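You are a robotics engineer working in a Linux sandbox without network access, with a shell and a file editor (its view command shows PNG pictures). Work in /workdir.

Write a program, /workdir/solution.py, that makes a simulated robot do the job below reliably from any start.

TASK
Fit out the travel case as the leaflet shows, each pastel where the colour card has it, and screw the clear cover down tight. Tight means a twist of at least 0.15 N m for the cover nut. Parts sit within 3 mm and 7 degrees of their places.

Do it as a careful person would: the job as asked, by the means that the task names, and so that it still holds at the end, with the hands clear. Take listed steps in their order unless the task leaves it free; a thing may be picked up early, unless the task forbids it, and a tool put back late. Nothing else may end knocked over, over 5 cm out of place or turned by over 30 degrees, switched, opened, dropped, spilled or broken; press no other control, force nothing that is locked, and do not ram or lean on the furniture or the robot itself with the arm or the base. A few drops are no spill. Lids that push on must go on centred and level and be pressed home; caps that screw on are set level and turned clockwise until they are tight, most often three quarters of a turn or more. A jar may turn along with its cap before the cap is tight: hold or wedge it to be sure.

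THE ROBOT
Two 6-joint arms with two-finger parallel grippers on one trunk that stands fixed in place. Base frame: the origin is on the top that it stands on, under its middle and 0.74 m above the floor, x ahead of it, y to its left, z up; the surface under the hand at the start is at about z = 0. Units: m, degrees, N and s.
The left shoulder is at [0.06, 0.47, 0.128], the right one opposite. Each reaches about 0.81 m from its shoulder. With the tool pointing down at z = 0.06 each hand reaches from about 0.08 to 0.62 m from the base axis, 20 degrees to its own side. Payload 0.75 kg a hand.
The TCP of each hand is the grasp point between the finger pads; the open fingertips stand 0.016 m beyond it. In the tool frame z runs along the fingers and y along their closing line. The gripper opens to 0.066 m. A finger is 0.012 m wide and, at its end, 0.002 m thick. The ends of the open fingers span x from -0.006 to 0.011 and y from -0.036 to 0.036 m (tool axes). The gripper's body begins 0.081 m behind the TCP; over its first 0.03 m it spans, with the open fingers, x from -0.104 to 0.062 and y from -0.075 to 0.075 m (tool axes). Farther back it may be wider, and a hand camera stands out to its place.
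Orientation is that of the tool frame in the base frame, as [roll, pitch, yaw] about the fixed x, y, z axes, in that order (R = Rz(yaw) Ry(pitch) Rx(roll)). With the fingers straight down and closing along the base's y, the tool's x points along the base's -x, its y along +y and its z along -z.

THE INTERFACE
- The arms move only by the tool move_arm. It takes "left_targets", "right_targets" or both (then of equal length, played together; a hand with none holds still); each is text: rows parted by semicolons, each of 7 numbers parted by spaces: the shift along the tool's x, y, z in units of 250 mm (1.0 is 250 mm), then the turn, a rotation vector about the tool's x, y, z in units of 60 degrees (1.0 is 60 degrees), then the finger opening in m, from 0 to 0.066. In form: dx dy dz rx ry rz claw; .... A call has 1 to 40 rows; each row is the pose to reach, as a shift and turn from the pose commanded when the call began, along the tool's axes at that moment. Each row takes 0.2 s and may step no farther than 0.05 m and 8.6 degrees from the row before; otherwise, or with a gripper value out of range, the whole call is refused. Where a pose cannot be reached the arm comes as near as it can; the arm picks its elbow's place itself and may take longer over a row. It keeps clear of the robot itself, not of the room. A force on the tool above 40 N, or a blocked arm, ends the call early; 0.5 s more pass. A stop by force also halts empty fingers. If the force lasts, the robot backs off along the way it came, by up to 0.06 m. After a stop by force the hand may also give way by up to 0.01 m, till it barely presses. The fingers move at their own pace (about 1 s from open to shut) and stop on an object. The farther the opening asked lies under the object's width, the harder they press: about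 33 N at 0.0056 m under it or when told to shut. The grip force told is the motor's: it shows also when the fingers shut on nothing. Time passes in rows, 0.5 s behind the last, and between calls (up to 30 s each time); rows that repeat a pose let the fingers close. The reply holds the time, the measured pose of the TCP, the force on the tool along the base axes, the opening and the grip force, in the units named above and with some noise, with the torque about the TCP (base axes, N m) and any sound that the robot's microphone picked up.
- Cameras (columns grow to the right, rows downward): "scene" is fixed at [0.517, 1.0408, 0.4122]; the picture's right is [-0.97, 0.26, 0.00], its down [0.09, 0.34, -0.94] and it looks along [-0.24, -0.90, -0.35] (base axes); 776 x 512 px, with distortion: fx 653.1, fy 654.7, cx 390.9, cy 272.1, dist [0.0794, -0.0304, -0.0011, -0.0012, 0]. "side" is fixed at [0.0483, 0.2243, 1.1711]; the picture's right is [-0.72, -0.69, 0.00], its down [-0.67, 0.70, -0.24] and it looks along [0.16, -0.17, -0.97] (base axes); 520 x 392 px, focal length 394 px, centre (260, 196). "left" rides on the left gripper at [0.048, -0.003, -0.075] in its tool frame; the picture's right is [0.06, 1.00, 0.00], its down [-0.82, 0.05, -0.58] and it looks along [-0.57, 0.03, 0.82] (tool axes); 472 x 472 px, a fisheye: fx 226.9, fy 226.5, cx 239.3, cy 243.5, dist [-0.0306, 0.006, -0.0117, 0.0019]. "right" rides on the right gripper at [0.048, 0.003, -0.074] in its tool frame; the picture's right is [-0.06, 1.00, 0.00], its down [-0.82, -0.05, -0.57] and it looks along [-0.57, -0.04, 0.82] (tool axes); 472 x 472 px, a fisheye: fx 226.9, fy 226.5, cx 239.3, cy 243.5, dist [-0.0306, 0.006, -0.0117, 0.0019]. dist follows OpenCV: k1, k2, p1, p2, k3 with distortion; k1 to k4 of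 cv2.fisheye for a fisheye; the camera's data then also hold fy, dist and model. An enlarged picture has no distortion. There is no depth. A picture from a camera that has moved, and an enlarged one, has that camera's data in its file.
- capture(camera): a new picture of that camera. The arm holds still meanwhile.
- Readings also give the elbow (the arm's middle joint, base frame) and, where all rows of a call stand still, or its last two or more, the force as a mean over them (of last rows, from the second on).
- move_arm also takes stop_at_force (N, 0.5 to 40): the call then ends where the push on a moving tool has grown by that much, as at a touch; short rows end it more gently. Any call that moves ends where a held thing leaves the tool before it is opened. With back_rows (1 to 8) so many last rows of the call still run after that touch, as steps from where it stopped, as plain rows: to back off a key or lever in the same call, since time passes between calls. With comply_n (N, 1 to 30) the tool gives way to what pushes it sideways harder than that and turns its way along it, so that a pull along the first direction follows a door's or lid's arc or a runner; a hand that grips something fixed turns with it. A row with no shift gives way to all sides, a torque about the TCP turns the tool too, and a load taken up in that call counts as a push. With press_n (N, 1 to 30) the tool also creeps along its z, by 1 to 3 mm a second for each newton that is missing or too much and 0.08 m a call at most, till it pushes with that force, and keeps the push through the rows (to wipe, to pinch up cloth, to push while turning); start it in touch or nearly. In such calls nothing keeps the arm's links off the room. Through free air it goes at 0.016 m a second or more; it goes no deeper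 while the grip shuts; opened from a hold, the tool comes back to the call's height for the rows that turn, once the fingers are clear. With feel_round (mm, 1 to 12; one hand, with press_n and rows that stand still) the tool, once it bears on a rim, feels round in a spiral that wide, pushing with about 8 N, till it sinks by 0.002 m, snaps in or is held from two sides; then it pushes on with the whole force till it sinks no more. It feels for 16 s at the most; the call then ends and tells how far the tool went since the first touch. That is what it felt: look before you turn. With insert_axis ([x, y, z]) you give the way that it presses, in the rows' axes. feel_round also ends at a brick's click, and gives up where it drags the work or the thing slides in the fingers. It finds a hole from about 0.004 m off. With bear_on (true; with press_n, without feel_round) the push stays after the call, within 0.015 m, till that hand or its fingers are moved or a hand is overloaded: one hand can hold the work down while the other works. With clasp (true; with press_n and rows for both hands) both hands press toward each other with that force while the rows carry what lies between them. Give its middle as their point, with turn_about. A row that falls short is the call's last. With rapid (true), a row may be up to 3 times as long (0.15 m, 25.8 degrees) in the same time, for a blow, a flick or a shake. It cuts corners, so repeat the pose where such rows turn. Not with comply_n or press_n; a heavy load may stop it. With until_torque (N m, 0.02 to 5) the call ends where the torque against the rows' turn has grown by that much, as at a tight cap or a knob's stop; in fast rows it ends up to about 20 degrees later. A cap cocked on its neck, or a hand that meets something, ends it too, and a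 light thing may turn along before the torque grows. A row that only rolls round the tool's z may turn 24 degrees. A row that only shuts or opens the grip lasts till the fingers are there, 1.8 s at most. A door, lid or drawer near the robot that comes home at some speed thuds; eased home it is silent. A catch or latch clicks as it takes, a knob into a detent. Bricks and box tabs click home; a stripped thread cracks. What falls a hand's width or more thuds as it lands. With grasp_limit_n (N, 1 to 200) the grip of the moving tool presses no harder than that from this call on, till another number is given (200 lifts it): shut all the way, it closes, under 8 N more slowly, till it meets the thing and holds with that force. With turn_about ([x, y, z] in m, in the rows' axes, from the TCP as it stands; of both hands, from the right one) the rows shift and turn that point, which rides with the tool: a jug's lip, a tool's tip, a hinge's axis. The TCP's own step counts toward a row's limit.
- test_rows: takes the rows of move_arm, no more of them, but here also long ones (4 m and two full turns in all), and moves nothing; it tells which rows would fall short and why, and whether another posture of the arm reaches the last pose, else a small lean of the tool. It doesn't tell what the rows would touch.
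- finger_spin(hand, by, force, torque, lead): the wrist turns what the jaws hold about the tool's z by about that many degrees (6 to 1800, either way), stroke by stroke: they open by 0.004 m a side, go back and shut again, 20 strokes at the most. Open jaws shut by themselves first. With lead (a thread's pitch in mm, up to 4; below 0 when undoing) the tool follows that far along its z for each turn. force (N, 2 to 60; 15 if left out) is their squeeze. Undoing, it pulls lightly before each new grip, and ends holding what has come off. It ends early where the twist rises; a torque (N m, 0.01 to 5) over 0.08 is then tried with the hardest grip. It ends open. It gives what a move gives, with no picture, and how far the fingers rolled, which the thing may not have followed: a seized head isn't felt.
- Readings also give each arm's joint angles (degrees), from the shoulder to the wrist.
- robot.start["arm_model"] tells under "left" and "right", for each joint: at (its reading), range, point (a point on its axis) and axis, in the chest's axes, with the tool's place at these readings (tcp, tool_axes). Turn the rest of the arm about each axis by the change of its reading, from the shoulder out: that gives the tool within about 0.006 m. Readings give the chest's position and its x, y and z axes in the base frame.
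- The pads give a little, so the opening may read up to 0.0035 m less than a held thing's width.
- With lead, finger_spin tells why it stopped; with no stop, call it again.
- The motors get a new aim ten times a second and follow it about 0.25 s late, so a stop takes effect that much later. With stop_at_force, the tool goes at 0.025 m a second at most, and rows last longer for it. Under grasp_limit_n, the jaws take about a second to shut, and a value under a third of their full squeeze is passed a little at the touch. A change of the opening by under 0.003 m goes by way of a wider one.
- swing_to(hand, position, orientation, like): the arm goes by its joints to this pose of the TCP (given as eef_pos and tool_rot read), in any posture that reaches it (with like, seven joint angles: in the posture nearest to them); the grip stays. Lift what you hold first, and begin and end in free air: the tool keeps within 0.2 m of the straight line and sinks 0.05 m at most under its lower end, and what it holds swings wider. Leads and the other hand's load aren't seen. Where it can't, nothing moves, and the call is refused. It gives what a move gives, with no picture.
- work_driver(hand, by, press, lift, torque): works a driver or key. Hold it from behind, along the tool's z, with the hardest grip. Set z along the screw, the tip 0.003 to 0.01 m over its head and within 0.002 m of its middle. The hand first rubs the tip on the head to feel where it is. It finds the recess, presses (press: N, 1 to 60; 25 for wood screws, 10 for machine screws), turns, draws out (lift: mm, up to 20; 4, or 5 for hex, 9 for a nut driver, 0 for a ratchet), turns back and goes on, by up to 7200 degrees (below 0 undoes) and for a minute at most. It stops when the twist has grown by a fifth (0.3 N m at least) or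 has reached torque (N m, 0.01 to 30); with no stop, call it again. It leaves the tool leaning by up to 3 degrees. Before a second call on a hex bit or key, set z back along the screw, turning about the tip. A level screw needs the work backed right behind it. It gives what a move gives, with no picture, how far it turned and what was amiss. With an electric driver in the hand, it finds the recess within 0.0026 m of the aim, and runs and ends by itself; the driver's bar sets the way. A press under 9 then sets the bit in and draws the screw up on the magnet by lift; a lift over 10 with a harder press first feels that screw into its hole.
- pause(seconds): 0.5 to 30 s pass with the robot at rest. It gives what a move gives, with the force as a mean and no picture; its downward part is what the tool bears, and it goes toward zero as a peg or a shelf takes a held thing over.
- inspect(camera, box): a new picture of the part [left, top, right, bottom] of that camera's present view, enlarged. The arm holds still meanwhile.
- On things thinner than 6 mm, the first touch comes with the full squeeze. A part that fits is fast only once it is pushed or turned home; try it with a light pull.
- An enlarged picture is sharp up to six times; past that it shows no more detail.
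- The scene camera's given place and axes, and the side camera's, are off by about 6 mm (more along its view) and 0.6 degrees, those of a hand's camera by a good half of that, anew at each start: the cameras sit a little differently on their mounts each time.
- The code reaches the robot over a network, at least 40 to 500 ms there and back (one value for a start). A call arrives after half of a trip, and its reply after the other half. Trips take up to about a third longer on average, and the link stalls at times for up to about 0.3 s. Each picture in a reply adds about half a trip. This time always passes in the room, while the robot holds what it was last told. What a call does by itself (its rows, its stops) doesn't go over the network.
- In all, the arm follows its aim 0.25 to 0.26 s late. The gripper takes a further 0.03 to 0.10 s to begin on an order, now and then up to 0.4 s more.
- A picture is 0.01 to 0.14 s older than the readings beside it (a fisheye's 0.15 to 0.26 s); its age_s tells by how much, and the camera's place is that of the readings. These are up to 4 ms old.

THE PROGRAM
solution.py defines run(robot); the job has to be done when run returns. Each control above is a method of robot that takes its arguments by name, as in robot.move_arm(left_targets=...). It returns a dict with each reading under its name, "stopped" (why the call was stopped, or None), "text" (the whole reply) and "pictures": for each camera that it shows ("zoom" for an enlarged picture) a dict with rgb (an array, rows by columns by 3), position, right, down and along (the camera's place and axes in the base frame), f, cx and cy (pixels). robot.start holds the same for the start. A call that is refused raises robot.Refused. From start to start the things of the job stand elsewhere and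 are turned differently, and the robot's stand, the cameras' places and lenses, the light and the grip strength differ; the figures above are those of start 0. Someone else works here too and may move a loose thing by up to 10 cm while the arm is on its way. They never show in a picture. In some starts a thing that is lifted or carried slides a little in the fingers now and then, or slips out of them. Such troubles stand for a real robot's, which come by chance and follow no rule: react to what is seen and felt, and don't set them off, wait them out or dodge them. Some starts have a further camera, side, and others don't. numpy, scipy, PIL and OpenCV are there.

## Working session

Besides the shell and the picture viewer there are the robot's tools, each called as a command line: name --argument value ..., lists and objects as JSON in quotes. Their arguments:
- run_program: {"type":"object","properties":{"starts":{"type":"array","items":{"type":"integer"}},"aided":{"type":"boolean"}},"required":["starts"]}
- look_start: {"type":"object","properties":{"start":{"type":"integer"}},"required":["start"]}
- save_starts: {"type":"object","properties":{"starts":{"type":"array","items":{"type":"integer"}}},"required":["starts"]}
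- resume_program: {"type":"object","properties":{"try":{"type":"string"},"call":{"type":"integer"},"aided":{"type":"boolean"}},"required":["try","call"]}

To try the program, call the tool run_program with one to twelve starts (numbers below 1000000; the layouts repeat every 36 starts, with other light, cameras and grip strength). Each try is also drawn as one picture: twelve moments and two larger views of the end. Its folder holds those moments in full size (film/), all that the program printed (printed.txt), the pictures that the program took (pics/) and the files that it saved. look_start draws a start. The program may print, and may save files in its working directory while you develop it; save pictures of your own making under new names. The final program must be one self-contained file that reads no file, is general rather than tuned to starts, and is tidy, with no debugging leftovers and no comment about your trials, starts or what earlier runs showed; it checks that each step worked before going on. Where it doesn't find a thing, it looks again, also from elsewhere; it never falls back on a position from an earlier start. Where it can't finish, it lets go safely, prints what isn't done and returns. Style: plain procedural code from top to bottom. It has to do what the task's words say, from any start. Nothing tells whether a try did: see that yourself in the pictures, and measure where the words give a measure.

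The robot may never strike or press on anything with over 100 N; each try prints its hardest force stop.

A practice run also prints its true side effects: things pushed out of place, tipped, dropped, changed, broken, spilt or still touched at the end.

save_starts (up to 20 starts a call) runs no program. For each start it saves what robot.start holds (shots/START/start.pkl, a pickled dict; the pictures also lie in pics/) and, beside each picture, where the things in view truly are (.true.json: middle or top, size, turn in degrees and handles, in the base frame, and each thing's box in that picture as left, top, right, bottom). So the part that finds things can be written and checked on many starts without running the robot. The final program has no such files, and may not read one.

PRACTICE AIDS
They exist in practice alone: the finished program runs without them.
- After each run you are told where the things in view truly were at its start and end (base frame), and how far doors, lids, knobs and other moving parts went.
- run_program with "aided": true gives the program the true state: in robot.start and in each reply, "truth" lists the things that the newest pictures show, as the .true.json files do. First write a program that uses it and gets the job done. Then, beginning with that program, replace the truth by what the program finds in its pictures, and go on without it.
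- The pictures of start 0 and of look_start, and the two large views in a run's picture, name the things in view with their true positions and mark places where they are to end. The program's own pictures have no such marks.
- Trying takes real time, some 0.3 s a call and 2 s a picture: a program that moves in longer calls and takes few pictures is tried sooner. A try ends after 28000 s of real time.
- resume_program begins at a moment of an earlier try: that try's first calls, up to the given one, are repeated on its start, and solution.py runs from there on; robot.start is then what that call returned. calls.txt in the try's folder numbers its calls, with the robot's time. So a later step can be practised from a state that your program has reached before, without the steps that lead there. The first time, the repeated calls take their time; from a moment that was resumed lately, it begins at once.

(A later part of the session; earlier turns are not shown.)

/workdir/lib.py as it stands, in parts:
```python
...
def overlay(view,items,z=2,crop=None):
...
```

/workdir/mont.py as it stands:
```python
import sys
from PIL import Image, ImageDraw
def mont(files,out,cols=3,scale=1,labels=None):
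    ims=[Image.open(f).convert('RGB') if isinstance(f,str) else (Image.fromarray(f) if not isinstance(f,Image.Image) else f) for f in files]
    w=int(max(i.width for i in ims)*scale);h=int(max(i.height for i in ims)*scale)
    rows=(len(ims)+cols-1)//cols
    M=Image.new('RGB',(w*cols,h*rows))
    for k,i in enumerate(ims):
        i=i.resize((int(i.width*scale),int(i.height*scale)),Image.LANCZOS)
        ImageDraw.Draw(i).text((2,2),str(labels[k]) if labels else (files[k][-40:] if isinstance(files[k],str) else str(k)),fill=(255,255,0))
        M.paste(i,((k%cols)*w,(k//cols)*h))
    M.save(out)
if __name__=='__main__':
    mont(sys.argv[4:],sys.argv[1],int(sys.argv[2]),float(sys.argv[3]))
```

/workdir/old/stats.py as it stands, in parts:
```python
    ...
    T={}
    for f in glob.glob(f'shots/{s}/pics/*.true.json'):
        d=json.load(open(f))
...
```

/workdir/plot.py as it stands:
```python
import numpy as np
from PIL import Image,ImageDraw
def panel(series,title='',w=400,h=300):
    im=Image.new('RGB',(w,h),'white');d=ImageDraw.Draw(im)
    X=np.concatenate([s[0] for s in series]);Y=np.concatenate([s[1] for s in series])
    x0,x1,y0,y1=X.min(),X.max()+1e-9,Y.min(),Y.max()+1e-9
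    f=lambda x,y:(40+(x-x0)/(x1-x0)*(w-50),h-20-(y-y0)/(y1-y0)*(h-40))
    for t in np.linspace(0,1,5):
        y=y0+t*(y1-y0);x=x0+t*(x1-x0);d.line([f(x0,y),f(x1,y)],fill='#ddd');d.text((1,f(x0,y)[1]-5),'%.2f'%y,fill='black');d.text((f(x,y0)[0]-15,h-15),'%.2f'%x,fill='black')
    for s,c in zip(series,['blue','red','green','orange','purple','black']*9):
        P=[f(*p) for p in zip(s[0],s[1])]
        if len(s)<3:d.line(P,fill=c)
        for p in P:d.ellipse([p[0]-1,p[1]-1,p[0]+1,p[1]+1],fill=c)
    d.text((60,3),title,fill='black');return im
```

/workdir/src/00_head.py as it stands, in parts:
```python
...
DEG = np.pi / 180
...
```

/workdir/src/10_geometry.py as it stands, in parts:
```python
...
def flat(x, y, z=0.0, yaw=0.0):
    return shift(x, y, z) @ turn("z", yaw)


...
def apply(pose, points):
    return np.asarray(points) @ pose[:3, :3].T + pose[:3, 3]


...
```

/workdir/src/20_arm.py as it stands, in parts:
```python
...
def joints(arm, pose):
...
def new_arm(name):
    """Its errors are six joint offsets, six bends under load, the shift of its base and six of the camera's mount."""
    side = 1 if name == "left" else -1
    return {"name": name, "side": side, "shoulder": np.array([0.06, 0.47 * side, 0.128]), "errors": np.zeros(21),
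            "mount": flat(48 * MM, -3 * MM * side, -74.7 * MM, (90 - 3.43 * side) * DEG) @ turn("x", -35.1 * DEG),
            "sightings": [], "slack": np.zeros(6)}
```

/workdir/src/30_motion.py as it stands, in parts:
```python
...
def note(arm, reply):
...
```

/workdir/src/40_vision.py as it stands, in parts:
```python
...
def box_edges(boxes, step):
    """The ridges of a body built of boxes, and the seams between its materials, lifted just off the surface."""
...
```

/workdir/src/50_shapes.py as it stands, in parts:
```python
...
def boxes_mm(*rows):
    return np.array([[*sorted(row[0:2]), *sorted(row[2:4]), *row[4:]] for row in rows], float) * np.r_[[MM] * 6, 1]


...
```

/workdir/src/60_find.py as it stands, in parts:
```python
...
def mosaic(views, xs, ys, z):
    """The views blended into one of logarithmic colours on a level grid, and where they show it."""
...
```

```bash
cd /workdir; cat src/55_calibration.py src/60_find.py
```

```text
# ---------------------------------------------------------------- views and calibration

def posed(view):
    """The view with its camera placed by the arm's present calibration, and with the fingers masked."""
    arm = view["arm"]
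    tool = true_pose(arm, view["reading"])
    view = {**view, "tool": tool, "camera": tool @ camera_mount(arm) @ view["aim"], "free": view["field"]}
    return masked(view, [apply(tool, body) for body in finger_bodies(view["opening"])])


def new_view(arm, picture, aim=np.eye(4)):
    rgb = np.ascontiguousarray(picture["rgb"])
    rows, columns = np.indices(rgb.shape[:2])
    field = np.pad(np.ones_like(rows)[1:-1, 1:-1], 1) > 0
    if picture.get("model") == "fisheye":
        field &= (np.hypot(columns - picture["cx"], rows - picture["cy"]) < 1.04 * picture["f"]) & (rows < 0.87 * len(rgb))
    return posed({**picture, "rgb": rgb, "image": cv2.GaussianBlur(np.float32(rgb), (0, 0), 0.6), "field": field,
                  "arm": arm, "reading": arm["reading"], "opening": arm["width"], "aim": aim})


def look(arm):
    return new_view(arm, arm["robot"].capture(camera=arm["name"])["pictures"][arm["name"]])


def look_closely(view, point, radius):
    """An enlarged view of what lies within the radius of a point, while the arm still stands as for the view."""
    arm, size = view["arm"], len(view["rgb"])
    half = int(np.clip(view["f"] * radius / norm(point - view["camera"][:3, 3]), 30, 150))
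    x, y = (int(value) for value in np.clip(project(view, point), half, size - 1 - half))
    picture = arm["robot"].inspect(camera=arm["name"], box=[x - half, y - half, x + half, y + half])["pictures"]["zoom"]
    wide, narrow = (Rotation.from_matrix(np.c_[shot["right"], shot["down"], shot["along"]]) for shot in (view, picture))
    return new_view(arm, picture, twist([0, 0, 0, *(wide.inv() * narrow).as_rotvec()]))


def from_above(view, xs, ys, z):
    """The picture laid out on a level grid (rows along x, columns along y), and where it shows the grid."""
    points = np.stack(np.broadcast_arrays(xs[:, None], ys[None], z), -1)
    pixels = project(view, points)
    return sample(view["image"], pixels), sample(view["free"], pixels) > 2


def calibrate_mount(arm, views):
    """Find where the camera sits on the hand, from the outline of the open fingers."""
    view = {**views[0], "image": np.mean([view["image"] for view in views], 0), "camera": arm["mount"], "free": views[0]["field"]}
    fit = fit_pose([masked(view, [])], lambda eye: finger_edges(view["opening"]), np.eye(4), spread(4, 0.4), (30, 8))
    arm["mount"] = inv(fit["pose"]) @ arm["mount"]


def rough_case(view):
    """How well, and at which pose, the view shows something as dark and as large as the case."""
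    step = 5 * MM
    xs, ys = np.arange(0, 0.75, step), np.arange(-0.5, 0.6, step)
    image, seen = from_above(view, xs, ys, 20 * MM)
    blue, seen = image[..., 2], np.float32(seen)
    dark = np.float32(np.clip(5 - 9 * blue / np.percentile(blue[seen > 0], 60), -1, 1)) * seen
    grid = np.stack(np.meshgrid(*[np.arange(-40, 41) * step] * 2, [0], indexing="ij"), -1)[:, :, 0]
    found = []
    for yaw in np.arange(-30, 31, 3) * DEG:
        outside = (abs(apply(turn("z", -yaw), grid)) - [0.074, 0.153, 1]).max(2)
        template = np.float32((outside < 0.025) * np.where(outside < 0, 1, -1.5))
        score = cv2.filter2D(dark, -1, template, borderType=cv2.BORDER_CONSTANT) / abs(template).sum()
        i, j = np.unravel_index(score.argmax(), score.shape)
        found.append((score[i, j], flat(xs[i], ys[j], 0, yaw)))
    return max(found, key=lambda entry: entry[0])


def sight_case(world, view, expected, doubt, searches):
    """The pose at which the view shows the case, or None. A sighting is kept for the calibration."""
    fit = fit_pose([view], case_shape(world), expected, doubt, searches)
    dbg_fit("case", [view], case_shape(world), fit, expected)  #D
    if fit["count"] < 250 or fit["share"] < 0.68:
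        return None
    weight = np.linalg.cholesky(inv(16 * fit["covariance"] + np.diag(spread(0.3, 0.06) ** 2))).T
    view["arm"]["sightings"].append((view["reading"], inv(view["camera"] @ inv(view["aim"])) @ fit["pose"], weight))
    return fit["pose"]


def calibrate(world):
    """Fit the errors of both arms and the pose of the case to all sightings."""
    arms = world["arms"]
    usual = np.r_[np.array([0.7, 0.7, 0.7, 1.5, 1.5, 3, 0, 0.4, 0.6, 0, 0.5, 0]) * DEG, spread(0.7, 0)[:3], spread([0.25, 0.15, 0.4], 0.25)]

    def misfit(values):
        world["case"] = flat(values[0], values[1], 0, values[2])
        parts = [values[3:]]
        for arm, errors in zip(arms, values[3:].reshape(2, -1)):
            arm["errors"] = errors * usual
            parts += [weight @ untwist(inv(world["case"]) @ true_pose(arm, reading) @ camera_mount(arm) @ seen)
                      for reading, seen, weight in arm["sightings"]]
        return np.concatenate(parts)

    first = np.r_[world["case"][:2, 3], yaw_of(world["case"]), np.ravel([arm["errors"] / (usual + 1e-12) for arm in arms])]
    misfit(least_squares(misfit, first, loss="soft_l1", f_scale=2, x_scale="jac", max_nfev=30, ftol=1e-4).x)
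# ---------------------------------------------------------------- finding the things

CELL = 2 * MM
TABLE_X, TABLE_Y = np.arange(-0.1, 0.72, CELL), np.arange(-0.62, 0.72, CELL)
SIDES = np.array([[1, 0], [-1, 0], [0, 1], [0, -1]])


def grid(xs, ys, z=0.0):
    return np.stack(np.broadcast_arrays(xs[:, None], ys[None], z), -1)


def mosaic(views, xs, ys, z):
    """The views blended into one of logarithmic colours on a level grid, and where they show it."""
    images, weights = [], []
    for view in views:
        image, seen = from_above(view, xs, ys, z)
        eye = view["camera"][:3, 3]
        images.append(np.log(image + 20))
        weights.append(np.float32(seen * (eye[2] / ((xs[:, None] - eye[0]) ** 2 + (ys - eye[1]) ** 2 + eye[2] ** 2)) ** 3))
    total = sum(weights)
    for _ in range(3):
        blend = sum(image * (weight / (total + 1e-9))[..., None] for image, weight in zip(images, weights))
        for image, weight in zip(images, weights):
            shared = (weight > 0.05 * total) & (weight < 0.7 * total)
            if shared.any():
                image += np.median((blend - image)[shared], 0)
    blend[total == 0] = np.median(blend[total > 0], 0) if total.any() else 0
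    return blend, ndimage.binary_erosion(total > 0, iterations=3)


def bar_mean(image, yaw, middle, half):
    """The mean of a grid image over a bar that lies at this offset from each cell, in axes turned by yaw."""
    span = int((norm(middle) + norm(half)) / CELL) + 2
    cells = grid(*[np.arange(-span, span + 1) * CELL] * 2)
    kernel = np.clip(0.5 - (abs(apply(turn("z", -yaw), cells)[..., :2] - middle) - half) / CELL, 0, 1).prod(2)
    return cv2.filter2D(image, -1, np.float32(kernel / kernel.sum()))


def patches(image, usable, xs, ys, kind, most):
    """Poses at which an even patch as large as the thing's top stands out on all four sides, the clearest first."""
    half = SIZE[kind][:2] / 2
    yaws = np.arange(0, 180, 15) * DEG if half[0] > half[1] else [0, 45 * DEG]
    scores = []
    for yaw in yaws:
        core = half - 2.5 * MM if half[0] > half[1] else 0.7 * half
        inner = bar_mean(image, yaw, (0, 0), core)
        uneven = np.sqrt(abs(bar_mean((image ** 2).sum(2), yaw, (0, 0), core) - (inner ** 2).sum(2)))
        steps = [inner - bar_mean(image, yaw, side * (half + 3 * MM), np.where(side, 2 * MM, core)) for side in SIDES]
        usual = sum(steps) / (norm(sum(steps), axis=2)[..., None] + 1e-6)
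        scores.append(np.min([(step * usual).sum(2) for step in steps], 0) / (uneven + 0.25))
    best = np.max(scores, 0) * usable
    rows, columns = np.nonzero((best == ndimage.maximum_filter(best, 11)) & (best > 0.2))
    order = np.argsort(-best[rows, columns])[:most]
    return [(best[i, j], flat(xs[i], ys[j], 0, yaws[np.argmax([score[i, j] for score in scores])])) for i, j in zip(rows[order], columns[order])]


def nearest_views(views, pose, count):
    """The nearest views that show all around the pose."""
    points = apply(pose, ring_edges(15 * MM, 10 * MM, 8)[:, :3])
    showing = [view for view in views if (sample(view["free"], project(view, points)) > 2).all()]
    return sorted(showing, key=lambda view: norm(eye_in(view, pose)))[:count]


def tint(view, pose, kind):
    """The colour of a thing's top as a share of that of the table around it."""
    length, width, height = SIZE[kind]
    top = ring_edges(1, height, 16)[:, :3] * [0.33 * length, 0.28 * width, 1]
    around = project(view, np.concatenate([ring_edges(radius, 0, 40)[:, :3] for radius in (0.04, 0.06, 0.08)]) + pose[:3, 3])
    ground = sample(view["image"], around)[sample(view["free"], around) > 2]
    return np.median(sample(view["image"], project(view, apply(pose, top))), 0), np.percentile(ground, 70, axis=0)


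def outside(pose, half, points):
    """How far points lie outside a box about this pose; negative within."""
    excess = abs(apply(inv(pose), points)) - half
    return norm(np.maximum(excess, 0), axis=-1) + np.minimum(excess.max(-1), 0)


def board_prints(views, pose, ups, acrosses):
    """What each view shows on a grid in the plane of a board, and where it shows that well."""
    points = apply(pose, grid(ups, acrosses))
    images, seen = [], []
    for view in views:
        pixels, ray = project(view, points), view["camera"][:3, 3] - points
        images.append(sample(view["image"], pixels))
        seen.append((sample(view["free"], pixels) > 3) & (ray @ pose[:3, 2] > 0.5 * norm(ray, axis=2)))
    return np.array(images), np.float32(seen)


def find_board(views, y, width, height):
    """The leaning board near y, as the plane on which the views agree about the print. Its pose is at the middle of
    its foot, with x up the board and z out of its face."""
    step = 3 * MM

    def plane(values):
        return flat(values[0] / 100, y, 0, values[1] * 5 * DEG) @ turn("y", -60 * DEG)

    def agreement(values, blur, reach):
        images, seen = board_prints(views, plane(values), np.arange(0.02, height, step), np.arange(-reach, reach, step))
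        fine, coarse = (ndimage.gaussian_filter(np.log(images[..., 2] + 20) * seen, (0, size, size))
                        / (ndimage.gaussian_filter(seen, (0, size, size)) + 1e-6) for size in (blur, 3 * blur))
        detail = (fine - coarse) * seen
        return detail.sum(0) ** 2 - (detail ** 2).sum(0), (detail ** 2).sum(0), seen.sum(0)

    def cost(values, blur):
        shared, energy, count = agreement(values, blur, 0.45 * width)
        return -shared.sum() / ((energy * (count - 1)).sum() + 1e-6)

    views = sorted(views, key=lambda view: abs(view["camera"][1, 3] - y) + 0.3 * abs(view["camera"][1, 2]))[:5]
    values = min(itertools.product(np.arange(44, 66, 1.5), range(-4, 5, 2)), key=lambda values: cost(values, 2))
    for blur in (2, 0.7):
        simplex = values + np.eye(3, 2) * blur / 2
        values = minimize(cost, values, (blur,), "Nelder-Mead", options={"initial_simplex": simplex, "xatol": 0.05, "fatol": 1}).x
    shared, _, count = agreement(values, 0.7, width)
    printed = np.clip(np.maximum(shared / (count * (count - 1) + 1e-6), 0).mean(0), 0, 0.003)
    window = np.convolve(np.ones(round((width - 0.02) / step)), np.ones(5))
    dbg("board", values, cost(values, 0.7))  #D
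    return plane(values) @ shift(y=np.convolve(printed, window, "same").argmax() * step - width)


def read_card(views, card):
    """The colours on the card, bay by bay from the left and in each bay from the handle's side."""
    def colour(up, across, tall, wide):
        images, seen = board_prints(views, card, np.linspace(up - tall, up + tall, 12) * MM, np.linspace(across - wide, across + wide, 20) * MM)
        return np.median(images[seen > 0], 0)

    views = sorted(views, key=lambda view: -board_prints([view], card, np.linspace(0.04, 0.18, 9), np.linspace(-0.14, 0.14, 15))[1].mean() / norm(eye_in(view, card)) ** 0.3)[:1]
    return [(colour(up, across, 13, 22), colour(16, across, 4, 22)) for across in (100.5, 33.5, -33.5, -100.5) for up in (67.5, 109.5, 151.5)]


def open_table(world, points):
    """Which points lie where no fixture stands."""
    fixtures = [(world["case"], (0.082, 0.161, 1)), (world["case"] @ shift(-0.08), (0.022, 0.055, 1))]
    fixtures += [(flat(*pose[:2, 3], 0, yaw_of(pose)) @ shift(0.2), (0.2, width / 2, 1)) for pose, width, _ in world["boards"]]
    fixtures += [(world["rack"], (0.035, 0.044, 1))] if "rack" in world else []
    free = [outside(pose, half, points) > 3 * MM for pose, half in fixtures]
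    free += [norm(points[..., :2] - arm["shoulder"][:2], axis=-1) > 0.11 for arm in world["arms"]]
    return np.all(free, 0) & (norm(points[..., :2], axis=-1) > 0.05)


def find_rack(world, views):
    image, usable = mosaic(views, TABLE_X, TABLE_Y, 12 * MM)
    boxes = np.r_[solid("rack"), boxes_mm(*[(-63, 63, y - 2.5, y + 2.5, 4, 26.6, 2) for y in (-34, 0, 34)])]
    edges = box_edges(boxes, 3 * MM)
    fits = [fit_pose(nearest_views(views, pose, 3), lambda eye: unhidden(edges, boxes, eye), pose @ turn("z", yaw), spread([5, 5, 0.5], [0.1, 0.1, 6]), (10, 4))
            for _, pose in patches(image, usable & open_table(world, grid(TABLE_X, TABLE_Y)), TABLE_X, TABLE_Y, "rack", 3)
            for yaw in (0, np.pi / 2) if nearest_views(views, pose, 1)]
    dbg("rack", [round(fit["share"], 2) for fit in fits])  #D
    return level(max(fits, key=lambda fit: fit["share"])["pose"], 0)


def find_tray(world, views):
    image, usable = mosaic(views, TABLE_X, TABLE_Y, 10 * MM)
    usable &= open_table(world, grid(TABLE_X, TABLE_Y))
    slopes = np.stack(np.gradient(image.mean(2)), -1) * usable[..., None]
    half, found = SIZE["tray"][:2] / 2 - 1.5 * MM, []
    for yaw in np.arange(-20, 21, 2) * DEG:
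        across = np.minimum(abs(slopes @ np.float32(turn("z", yaw)[:2, :2])), 0.03)
        score = np.prod([bar_mean(across[..., abs(side[1])].copy(), yaw, side * half, np.where(side, 3 * MM, half)) for side in SIDES], 0)
        i, j = np.unravel_index(score.argmax(), score.shape)
        found.append((score[i, j], flat(TABLE_X[i], TABLE_Y[j], 0, yaw)))
    return max(found, key=lambda entry: entry[0])[1]


def cover_around(views, knob):
    """The cover's pose about its knob: the turn at which its outline is a step to a darker tint."""
    outline = box_edges(solid("cover"), 4 * MM)
    outline = outline[outline[:, 2] < MM, :3]
    outward = np.sign(outline) * (abs(outline) > SIZE["cover"] / 2) * 3 * MM
    poses = [flat(*knob[:3, 3], yaw) for yaw in np.arange(0, 180, 0.5) * DEG]
    score = 0
    for view in views:
        pixels = [project(view, np.array([apply(pose, outline + side * outward + [0, 0, 1.5 * MM]) for pose in poses])) for side in (1, -1)]
        seen = np.all([sample(view["free"], part) > 2 for part in pixels], 0)
        outer, inner = (np.log(sample(view["image"], part)[..., 0] + 5) for part in pixels)
        score = score + (seen * np.interp(outer - inner, (-0.3, -0.06, 0.06, 0.2, 0.4), (0, -1, 1, 1, 0))).sum(1)
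    dbg("cover score", score.max(), np.sort(score)[-30])  #D
    return poses[score.argmax()]
```

```bash
cd /workdir; cat exp.py dev.py lib.py t3.py sf.py
```

```text
def hop(arm,pose):
    c=command_for(arm,pose);send(arm,by_joints(arm,arm['command'],c,.04)+[c]*3)
def block(l,w,h,step=2*MM):
    B=np.array([[-l/2,l/2,-w/2,w/2,0,h,1]]);E=box_edges(B,step);return lambda eye:unhidden(E,B,eye)
def setup(robot):
    arms=[new_arm('left'),new_arm('right')];world=dict(arms=arms,fitted={});V=[]
    for a in arms[::-1]:
        a.update(robot=robot,opening=OPEN);note(a,robot.start);swing(a,down(.33,.45*a['side'],.23))
    for a in arms:
        s=a['side'];v=[]
        for x,y,z,yaw in ((.49,.38,.25,0),(.45,.13,.25,0),(.26,.06,.2,-60),(.12,.17,.23,-70),(.30,.2,.23,0),(.33,.45,.23,0)):
            hop(a,down(x,y*s,z,yaw*s*DEG));v.append(look(a))
        calibrate_mount(a,v);V+=[posed(x) for x in v]
    for v in V:
        sc,T=rough_case(v)
        if sc>.45:
            c=sight_case(world,v,T,spread(10,2),(16,6))
            if c is not None: world['case']=c
    calibrate(world)
    for a in arms[:1]:
        s=a['side'];cx,cy=world['case'][:2,3]
        for dx,dy,z,yaw,lean in ((-.06,.06,.12,0,0),(0,.08,.11,-90,12),(.0,.13,.10,-170,0)):
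            hop(a,down(cx+dx,cy+dy*s,z,yaw*s*DEG,lean*DEG));sight_case(world,look(a),world['case'],spread(3,.7),(6,))
    calibrate(world);dbg(arms[0]['errors'][:6]/DEG,untwist(world['case'])*U)
    return world
def keep(n,v): KEEP.setdefault(n,[]).append({k:x for k,x in v.items() if k in('rgb','f','fy','cx','cy','dist','model','camera','tool')})
def run(robot):
    world=setup(robot);a=world['arms'][0];C=world['case'];KEEP['case']=C
    cov=flat(.32,.363,0,8*DEG)
    for n,P,rad,yaws in (('nut',np.array([.1615,.231,.006]),.022,(0,-100)),('stud',apply(C,[0,.1385,.038]),.02,(0,-90)),('knob',apply(cov,[0,0,.01]),.025,(-90,0)),('hole',apply(cov,[.1385,0,.002]),.02,(-90,)),('tray',np.array([.187,-.098,.008]),.03,(-70,))):
        for yaw in yaws:
            for back,z in ((-.03,.075),(.13,.07)):
                if n=='tray':back+=.06
                T=down(*(P[:2]-back*np.array([np.cos(yaw*DEG),np.sin(yaw*DEG)])),z+.015*(n=='stud'),yaw*DEG)
                if norm(T[:2,3]-a['shoulder'][:2])<.22: continue
                hop(a,shift(z=.02)@T);glide(a,T);v=look(a);keep(n,look_closely(v,P,rad));glide(a,shift(z=.02)@T)
    div=block(.126,.005,.0226);RB=boxes_mm((-35,35,-44,44,-4,8,1))
    for k in range(3):
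        P=C@flat(-.155+.034*(1-k),0,.004,-90*DEG)
        G=down(3.8*MM,0,28*MM);a['opening']=.022
        hop(a,shift(z=.06)@P@G);glide(a,shift(z=.025)@P@G);v=look(a)
        sh=lambda e:unhidden(div(e),RB,e)
        f=fit_pose([v],sh,P,spread([3,3,.5],[.3,.3,2]),(8,));dbg_fit('div',[v],sh,f,P);P=f['pose']
        lower(a,inv(G),P,.016,.004);set_fingers(a,0);grip=inv(tool_of(a))@P;dbg('width',a['width'],untwist(G@grip)*U)
        glide(a,shift(z=.06)@P@G);goal=flat(0,SLOT_Y[k],SLOT_FLOOR)
        hop(a,shift(z=.055)@C@goal@inv(grip));glide(a,shift(z=.034)@C@goal@inv(grip))
        v=look(a);H=v['tool']@grip
        f=fit_pose([v],div,H,spread([2,1,1],[.5,2,.7]),(6,));dbg_fit('held',[v],div,f,H);grip=inv(v['tool'])@f['pose']
        seen=sight_case(world,masked(v,[apply(f['pose'],div(eye_in(v,H))[:,:3])]),C,spread(2,.5),(4,))
        dbg('tilt',untwist(inv(seen@goal)@f['pose'])*U)
        left=lower(a,grip,seen@goal,apply(seen@goal,[0,0,.023])[2],.6*MM)
        v=look(a);H=v['tool']@grip
        f=fit_pose([v],div,H,spread([2,1,1],[.5,4,.7]),(6,));dbg_fit('held',[v],div,f,H)
        set_fingers(a,.02);glide(a,shift(z=.06)@tool_of(a));v=look(a)
        world['fitted'][k]=boxes_mm((-64,64,SLOT_Y[k]/MM-4,SLOT_Y[k]/MM+4,6,31,0));sight_case(world,v,C,spread(2,.5),(4,))


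import pickle, time, traceback
LOG=[];TXT=[];FITS=[];KEEP={}
np.set_printoptions(precision=2,suppress=True,linewidth=200)
U=np.array([1e3]*3+[180/np.pi]*3)
def dbg(*a): TXT.append('%d '%(len(LOG)-1)+' '.join(str(x) for x in a))
def dbg_fit(name,views,shape,fit,expected):
    dbg('fit#%d'%len(FITS),name,fit['count'],round(fit['share'],2),untwist(inv(expected)@fit['pose'])*U)
    v=views[-1]
    FITS.append((name,{k:x for k,x in v.items() if k in('rgb','f','fy','cx','cy','dist','model','camera','tool')},np.packbits(v['free']>0),apply(fit['pose'],shape(eye_in(v,fit['pose']))[:,:3]).astype(np.float32),fit['pose']))
class Spy:
    def __init__(s,r): s.r=r;s.start=r.start;s.Refused=r.Refused;LOG.append(('start',{},r.start))
    def __getattr__(s,n):
        def f(**k):
            try: x=getattr(s.r,n)(**k)
            except s.Refused as e: LOG.append((n,k,str(e)));dbg('REFUSED',n,e);raise
            LOG.append((n,k,{a:b for a,b in x.items() if a!='truth'}))
            if x.get('stopped'): dbg('STOPPED',x['stopped'])
            for a in x:
                if 'sound' in a or 'hear' in a: dbg('SOUND',a,x[a])
            return x
        return f
_run=run
def run(robot):
    t=time.time()
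    try: _run(Spy(robot))
    except Exception: dbg(traceback.format_exc());raise
    finally:
        dbg('real time',round(time.time()-t),'cpu',round(time.process_time()))
        pickle.dump(LOG,open('log.pkl','wb'));pickle.dump((FITS,KEEP),open('fits.pkl','wb'));open('dbg.txt','w').write('\n'.join(TXT)+'\n')
import pickle,sys,glob,time,os
sys.path.insert(0,'/workdir')
for _f in sorted(glob.glob('/workdir/src/*.py')): exec(compile(open(_f).read(),_f,'exec'))
from plot import panel
from mont import mont
np.set_printoptions(precision=2,suppress=True,linewidth=200)
U=np.array([1e3]*3+[180/np.pi]*3)
def overlay(view,items,z=2,crop=None):
    im=cv2.resize(view['rgb'],None,fx=z,fy=z,interpolation=cv2.INTER_CUBIC)
    fr=cv2.resize(view['free'],None,fx=z,fy=z)>0.5
    im[fr^ndimage.binary_erosion(fr)]=(255,0,255)
    for (pts),c in zip(items,[(0,255,0),(255,0,0),(0,255,255),(255,255,0)]*20):
        for u in (project(view,pts)+.5)*z:
            if 0<=u[0]<im.shape[1] and 0<=u[1]<im.shape[0]: im[int(u[1]),int(u[0])]=c
    if crop is not None:
        c=(project(view,np.array([crop[0]]))[0]+.5)*z;return cv2.getRectSubPix(im,(crop[1],crop[1]),(float(int(c[0]))+.5,float(int(c[1]))+.5))
    return im
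def shp(view,shape,pose): return apply(pose,shape(eye_in(view,pose))[:,:3])
def rd(r,h):
    T=shift(*r[h+'_eef_pos']);T[:3,:3]=Rotation.from_euler('xyz',r[h+'_tool_rot'],degrees=True).as_matrix();return T
def dbg(*a):
    if VERB[0]: print(*a)
VERB=[0];DBG=[]
def dbg_fit(name,views,shape,fit,expected):
    DBG.append((views[-1],fit,shape));dbg('fit',name,fit['count'],round(fit['share'],2),untwist(inv(expected)@fit['pose'])*U)
def loadfits(d):
    F,K=pickle.load(open(d+'/fits.pkl','rb'))
    return [(n,{**v,'free':cv2.distanceTransform(np.unpackbits(fr)[:v['rgb'][...,0].size].reshape(v['rgb'].shape[:2]),cv2.DIST_L2,3),'image':cv2.GaussianBlur(np.float32(v['rgb']),(0,0),.6)},P,T) for n,v,fr,P,T in F],K
def ray(v,u):
    x,y=(u[0]-v['cx'])/v['f'],(u[1]-v['cy'])/v.get('fy',v['f'])
    if v.get('model')=='fisheye': x,y=cv2.fisheye.undistortPoints(np.array([[[x,y]]],float),np.eye(3),np.array(v['dist'],float))[0,0]
    d=v['camera'][:3,:3]@[x,y,1];return v['camera'][:3,3],d/norm(d)
def tri(obs):
    R=[ray(v,u) for v,u in obs];A=[np.eye(3)-np.outer(d,d) for o,d in R];P=np.linalg.solve(sum(A),sum(a@o for a,(o,d) in zip(A,R)));return P,[round(norm(a@(P-o))*1e3,2) for a,(o,d) in zip(A,R)]
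def onz(v,u,z):
    o,d=ray(v,u);return o+d*(z-o[2])/d[2]
from lib import *
W=pickle.load(open('W.pkl','rb'));VERB[0]=1;CO=[];I=[]
for s in (9,15,18,34,8,31):
    w=W[s];V=w['views'];V=V[:6]+V[12:18];t=time.time()
    tr=pickle.load(open(f'runs/011_start{s}/log.pkl','rb'))[0][1]['truth']
    print('==',s)
    w['boards']=[(find_board(V,y,a,b),a,b) for y,a,b in((.25,.42,.305),(-.17,.297,.217))]
    CO+=[('card',n,a,b) for n,(a,b) in zip('red orange yellow blue purple pink brown green teal black grey white'.split(),read_card(V,w['boards'][1][0]))]
    w['rack']=find_rack(w,V);w['tray']=find_tray(w,V);print(untwist(inv(w['case'])@w['rack'])*U,untwist(inv(w['case'])@w['tray'])*U,time.time()-t)
    for B,a,b in w['boards']:
        A,M=board_prints(V,B,np.arange(.25,0,-.002),np.linspace(a/2+.02,-a/2-.02,230));a_=np.uint8((A*M[...,None]).sum(0)/(M.sum(0)[...,None]+1e-6));k=int(230*.02/(a+.04));a_[::3,[k,-k-1]]=(255,0,0);I.append(a_)
    im,ok=mosaic(V,TABLE_X,TABLE_Y,.018);ok&=open_table(w,grid(TABLE_X,TABLE_Y))
    for kind,n in(('pastel',20),('nut',20),('knob',20)):
      o=[]
      for k,(sc,T) in enumerate(patches(im,ok,TABLE_X,TABLE_Y,kind,n)):
        nv=nearest_views(V,T,2)
        if not nv: continue
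        f=fit_pose(nv,SHAPE[kind],T@shift(z=.004*(outside(w['tray'],SIZE['tray']/2,T[:3,3])<0)),spread([3,3,1],[.1,.1,8]),(5,));T=f['pose']
        m=min(tr,key=lambda t:norm(t['centre'][:2]-T[:2,3]));d=norm(m['centre'][:2]-T[:2,3]);a,b=tint(nv[0],T,kind)
        nm=m['name'].split()[0] if d<.02 else '--'
        if kind=='pastel' or f['share']>.55:o.append('%s %.1f/%.2f'%(nm,sc,f['share']))
        if kind=='pastel' and d<.009 and 'stick' in m['name']:CO.append((kind,nm,a,b))
        if kind=='nut' and f['share']>.7:CO.append((kind,kind,a,b))
        if kind=='knob' and nm=='clear':
            CO.append((kind,kind,a,b));T=cover_around(nearest_views(V,T,3),T);f=fit_pose(nearest_views(V,T,3),SHAPE['cover'],T,spread(1,[.2,.2,1]));o.append('COVER %.1f %.1f %s %.2f'%(yaw_of(T)/DEG,yaw_of(f['pose'])/DEG,m['yaw'],f['share']))
      print(kind,'; '.join(o))
pickle.dump(CO,open('CO.pkl','wb'));mont(I,'v/a.png',6,1.3)
# show fits: sf.py rundir cols zoom crop idx...
from lib import *
F,_=loadfits(glob.glob('runs/'+sys.argv[1])[0]);z=int(sys.argv[3]);c=int(sys.argv[4]);ix=[int(i) for i in sys.argv[5:]]
mont([overlay(F[i][1],[F[i][2]],z,(F[i][2].mean(0),c) if c else None) for i in ix],'v/a.png',int(sys.argv[2]),1,['%d %s'%(i,F[i][0]) for i in ix])
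```

View /workdir/start0/pics/000_scene.png

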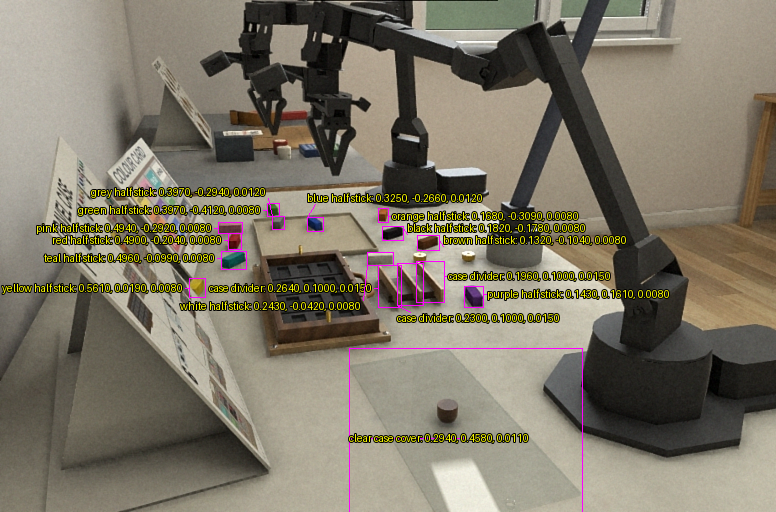

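```bash
cd /workdir; ls shots/0 shots/0/pics; cat shots/0/pics/000_scene.true.json | head -c 3500; echo; cat mont.py; ls runs/014_start9 runs/014_start9/film | head -40
```

```text
shots/0:
pics
start.pkl

shots/0/pics:
000_left.json
000_left.png
000_left.true.json
000_right.json
000_right.png
000_right.true.json
000_scene.json
000_scene.png
000_scene.true.json
000_side.json
000_side.png
000_side.true.json
{"time_s": 0.0, "things": [{"name": "case divider", "centre": [0.196, 0.1, 0.015], "size": [0.005, 0.126, 0.022], "yaw": 0.0, "tilt": 0, "foot_top_z": [0.004, 0.027], "box": [416, 261, 444, 302]}, {"name": "case divider", "centre": [0.23, 0.1, 0.015], "size": [0.005, 0.126, 0.022], "yaw": 0.0, "tilt": 0, "foot_top_z": [0.004, 0.027], "box": [397, 263, 423, 305]}, {"name": "case divider", "centre": [0.264, 0.1, 0.015], "size": [0.005, 0.126, 0.022], "yaw": 0.0, "tilt": 0, "foot_top_z": [0.004, 0.027], "box": [378, 265, 401, 307]}, {"name": "yellow half stick", "centre": [0.561, 0.019, 0.008], "size": [0.045, 0.017, 0.017], "yaw": 74.0, "tilt": 0, "foot_top_z": [0.0, 0.017], "box": [189, 278, 205, 297]}, {"name": "orange half stick", "centre": [0.168, -0.309, 0.008], "size": [0.045, 0.017, 0.017], "yaw": -111.0, "tilt": 0, "foot_top_z": [0.0, 0.017], "box": [378, 208, 388, 222]}, {"name": "red half stick", "centre": [0.49, -0.204, 0.008], "size": [0.045, 0.017, 0.017], "yaw": -102.0, "tilt": 0, "foot_top_z": [0.0, 0.017], "box": [228, 233, 241, 249]}, {"name": "pink half stick", "centre": [0.494, -0.292, 0.008], "size": [0.045, 0.017, 0.017], "yaw": -10.0, "tilt": 0, "foot_top_z": [0.0, 0.017], "box": [218, 222, 242, 233]}, {"name": "purple half stick", "centre": [0.143, 0.161, 0.008], "size": [0.045, 0.017, 0.017], "yaw": 84.0, "tilt": 0, "foot_top_z": [0.0, 0.017], "box":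 [464, 286, 483, 307]}, {"name": "blue half stick", "centre": [0.325, -0.266, 0.012], "size": [0.045, 0.017, 0.017], "yaw": -77.0, "tilt": 0, "foot_top_z": [0.004, 0.021], "box": [307, 217, 323, 231]}, {"name": "teal half stick", "centre": [0.496, -0.099, 0.008], "size": [0.045, 0.017, 0.017], "yaw": -132.0, "tilt": 0, "foot_top_z": [0.0, 0.017], "box": [221, 251, 246, 269]}, {"name": "green half stick", "centre": [0.397, -0.412, 0.008], "size": [0.045, 0.017, 0.017], "yaw": 96.0, "tilt": 0, "foot_top_z": [0.0, 0.017], "box": [267, 203, 279, 216]}, {"name": "brown half stick", "centre": [0.132, -0.104, 0.008], "size": [0.045, 0.017, 0.017], "yaw": 31.0, "tilt": 0, "foot_top_z": [0.0, 0.017], "box": [417, 235, 439, 250]}, {"name": "white half stick", "centre": [0.243, -0.042, 0.008], "size": [0.045, 0.017, 0.017], "yaw": 173.0, "tilt": 0, "foot_top_z": [0.0, 0.017], "box": [367, 252, 393, 265]}, {"name": "grey half stick", "centre": [0.397, -0.294, 0.012], "size": [0.045, 0.017, 0.017], "yaw": 73.0, "tilt": 0, "foot_top_z": [0.004, 0.021], "box": [272, 216, 284, 229]}, {"name": "black half stick", "centre": [0.182, -0.178, 0.008], "size": [0.045, 0.017, 0.017], "yaw": 30.0, "tilt": 0, "foot_top_z": [0.0, 0.017], "box": [382, 226, 403, 240]}, {"name": "clear case cover", "centre": [0.294, 0.458, 0.011], "size": [0.295, 0.137, 0.022], "yaw": -86.0, "tilt": 0, "foot_top_z": [0.0, 0.022], "box": [349, 348, 582, 531]}]}
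import sys
from PIL import Image, ImageDraw
def mont(files,out,cols=3,scale=1,labels=None):
    ims=[Image.open(f).convert('RGB') if isinstance(f,str) else (Image.fromarray(f) if not isinstance(f,Image.Image) else f) for f in files]
    w=int(max(i.width for i in ims)*scale);h=int(max(i.height for i in ims)*scale)
    rows=(len(ims)+cols-1)//cols
    M=Image.new('RGB',(w*cols,h*rows))
    for k,i in enumerate(ims):
        i=i.resize((int(i.width*scale),int(i.height*scale)),Image.LANCZOS)
        ImageDraw.Draw(i).text((2,2),str(labels[k]) if labels else (files[k][-40:] if isinstance(files[k],str) else str(k)),fill=(255,255,0))
        M.paste(i,((k%cols)*w,(k//cols)*h))
    M.save(out)
if __name__=='__main__':
    mont(sys.argv[4:],sys.argv[1],int(sys.argv[2]),float(sys.argv[3]))
runs/014_start9:
calls.txt
dbg.txt
film
film.png
fits.pkl
log.pkl
pics
printed.txt
solution.py

runs/014_start9/film:
00_0s.png
01_21s.png
02_42s.png
03_78s.png
04_103s.png
05_127s.png
06_151s.png
07_180s.png
08_214s.png
09_267s.png
10_316s.png
11_365s.png
```

```bash
cd /workdir; cat > t5.py <<'E'
from lib import *
import json
im=np.full((900,1400,3),255,np.uint8)
P=lambda x,y:(int(700-y*1000),int(780-x*1000))
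TR={}
for s in range(36):
    T={}
    for f in glob.glob(f'shots/{s}/pics/*.true.json'):
        for t in json.load(open(f))['things']: T[(t['name'],tuple(t['centre']))]=t
    TR[s]=list(T.values())
    for t in TR[s]:
        F=flat(*t['centre'][:2],0,t['yaw']*DEG);a,b=np.array(t['size'][:2])/2
        pts=np.array([P(*p[:2]) for p in apply(F,[[a,b,0],[a,-b,0],[-a,-b,0],[-a,b,0]])])
        cv2.polylines(im,[pts],True,(200,0,0) if 'stick' in t['name'] else (0,160,0) if 'div' in t['name'] else (170,170,255),1)
        if 'stick' in t['name']: cv2.putText(im,str(s),(P(*t['centre'][:2])[0]-6,P(*t['centre'][:2])[1]+3),0,.3,(0,0,0))
    print(s,len(TR[s]),end='; ')
for s in(1,-1):
    for r in(110,570): cv2.circle(im,P(.06,.47*s),r,(0,0,0))
cv2.circle(im,P(0,0),50,(0,0,0))
for x in np.arange(0,.71,.1): cv2.putText(im,'%.1f'%x,P(x,.69),0,.4,(0,0,0))
for y in np.arange(-.6,.61,.1): cv2.putText(im,'%.1f'%y,P(-.1,y),0,.4,(0,0,0))
pickle.dump(TR,open('TR.pkl','wb'))
mont([im],'v/a.png',1,1)
E
python3 t5.py
```

```text
0 16; 1 16; 2 16; 3 16; 4 16; 5 16; 6 16; 7 16; 8 16; 9 16; 10 16; 11 16; 12 16; 13 16; 14 16; 15 16; 16 16; 17 16; 18 16; 19 16; 20 16; 21 16; 22 16; 23 16; 24 16; 25 16; 26 16; 27 16; 28 16; 29 16; 30 16; 31 16; 32 16; 33 16; 34 16; 35 16; 
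```

View /workdir/v/a.png

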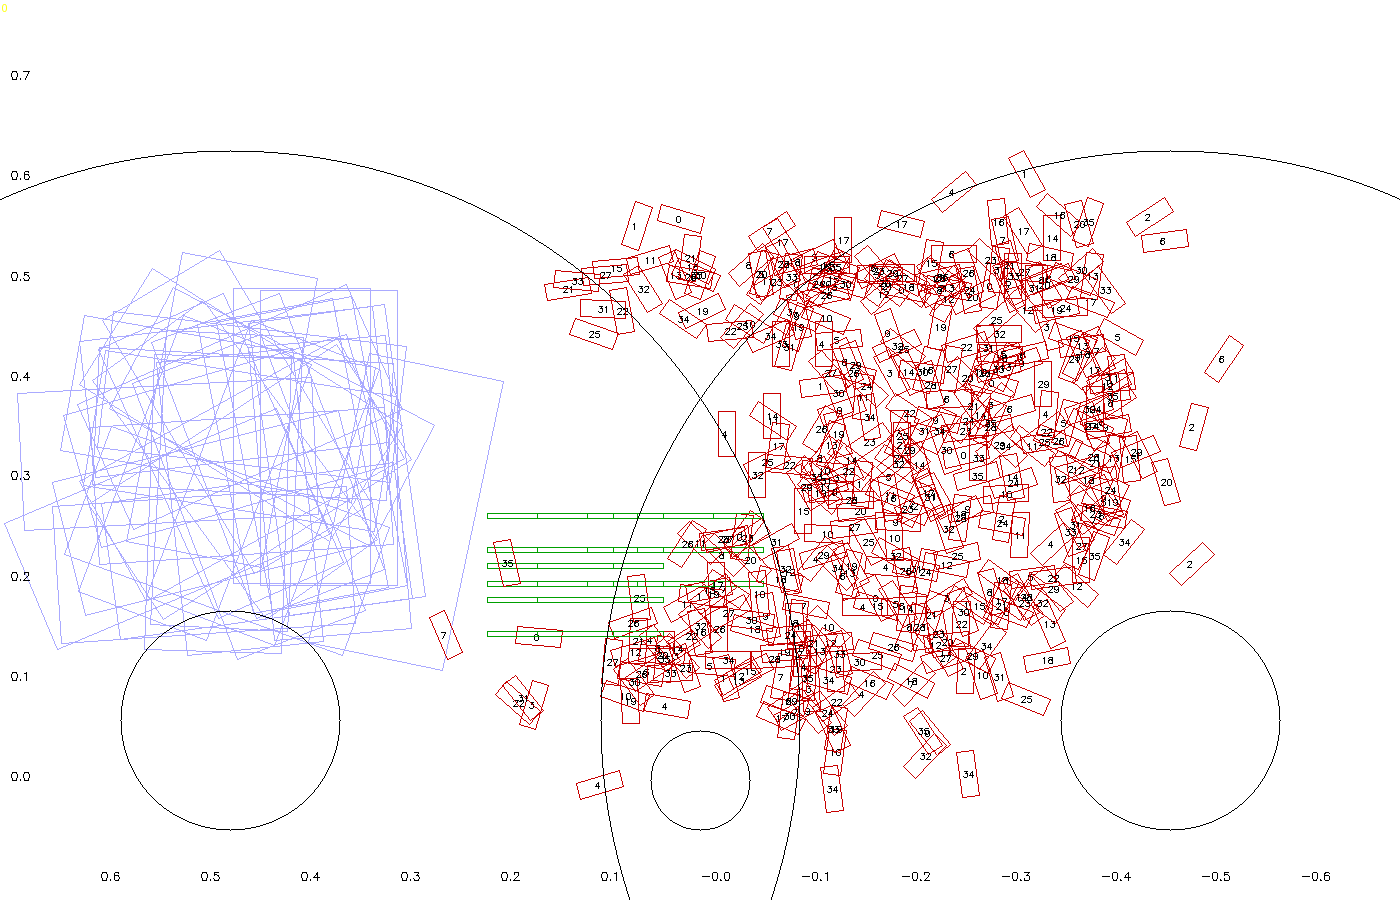

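```bash
cd /workdir; cat > t5.py <<'E'
from lib import *
st=pickle.load(open('shots/0/start.pkl','rb'))
m=st['arm_model']['left'];print({k:(v if k!='joints' else '') for k,v in m.items()} if isinstance(m,dict) else '')
for j in m['joints']: print(j['at'],j['range'])
a=new_arm('left');note(a,st);print(joints(a,a['reading'])/DEG)
W=pickle.load(open('W.pkl','rb'));I=[]
for s in (9,15,18,34,8,31):
    w=W[s];V=w['views'];V=V[:6]+V[12:18];c=w['case'][:2,3]
    im,ok=mosaic(V,c[0]+np.arange(-.02,-.3,-.001),c[1]+np.arange(.16,-.16,-.001),.0266);I.append(np.uint8(np.clip(np.exp(im)-20,0,255)))
for s in (9,15):
  for k in (3,15,14):
    v=W[s]['views'][k];I.append(cv2.resize(overlay(v,[box_edges(boxes_mm((-50,50,-50,50,0,75,1),(-25,25,-25,25,75,300,1)),.002)[:,:3]],1),(320,320),interpolation=cv2.INTER_AREA))
mont(I,'v/a.png',6,.8)
E
python3 t5.py
```

```text
{'at': [54.84, 31.77, 0.0, 46.9, 0.09, 102.77, 54.37], 'range': [[-175.0, 175.0], [-104.0, 70.0], [0.0, 0.0], [2.0, 178.0], [-175.0, 175.0], [-105.0, 126.0], [-175.0, 175.0]], 'point': [[0.06, 0.47, -0.048], [0.06, 0.47, 0.0], [0.06, 0.47, 0.0], [0.1801, 0.2995, 0.2237], [0.2931, 0.1392, 0.263], [0.3495, 0.059, 0.2827], [0.3479, 0.0611, 0.178]], 'axis': [[0.0, 0.0, -1.0], [0.8175, 0.5759, 0.0], [0.0, 0.0, 0.0], [0.8175, 0.5759, 0.0], [-0.5647, 0.8016, -0.1964], [0.8177, 0.5757, -0.0016], [0.0158, -0.0197, 0.9997]], 'slides': [False, False, False, False, False, False, False], 'tcp': [0.3465, 0.0629, 0.083], 'tool_axes': [[-0.9999, 0.0076, 0.0152], [0.0079, 0.9998, 0.0196], [-0.015, 0.0197, -0.9997]]}Traceback (most recent call last):
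  File "/workdir/t5.py", line 4, in <module>
    for j in m['joints']: print(j['at'],j['range'])
             ~^^^^^^^^^^
KeyError: 'joints'
```

View /workdir/v/a.png

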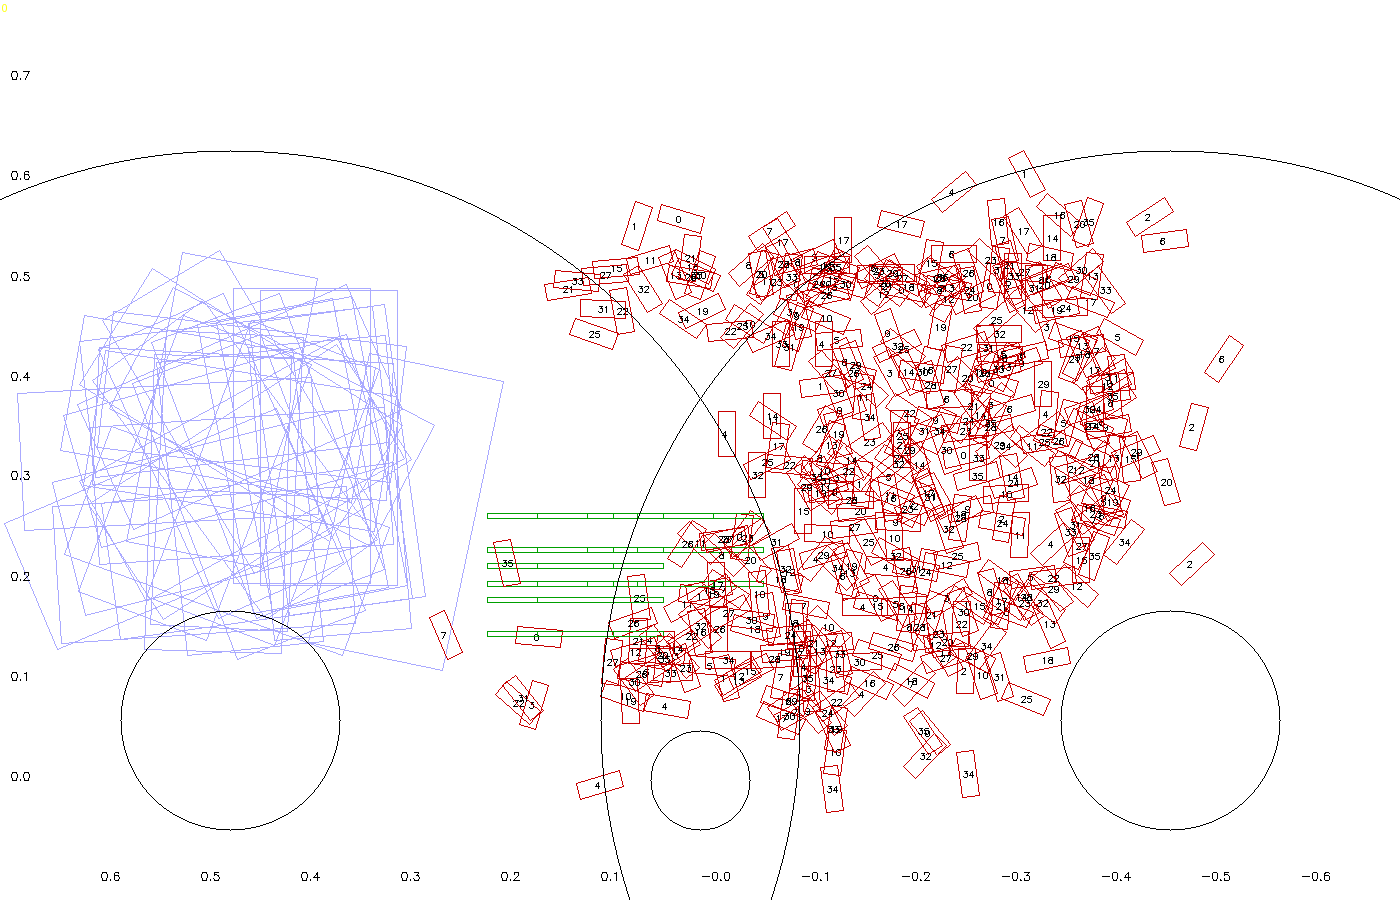

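View /workdir/shots/0/pics/000_side.png

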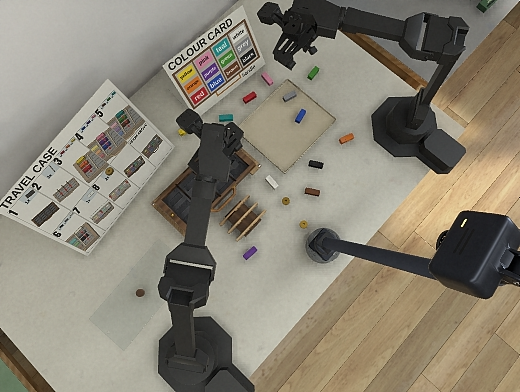

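```bash
cd /workdir; sed -i '3,4d' t5.py; python3 t5.py
```

```text
[-54.83  43.07  35.53  -0.09 102.82 -54.44]
```

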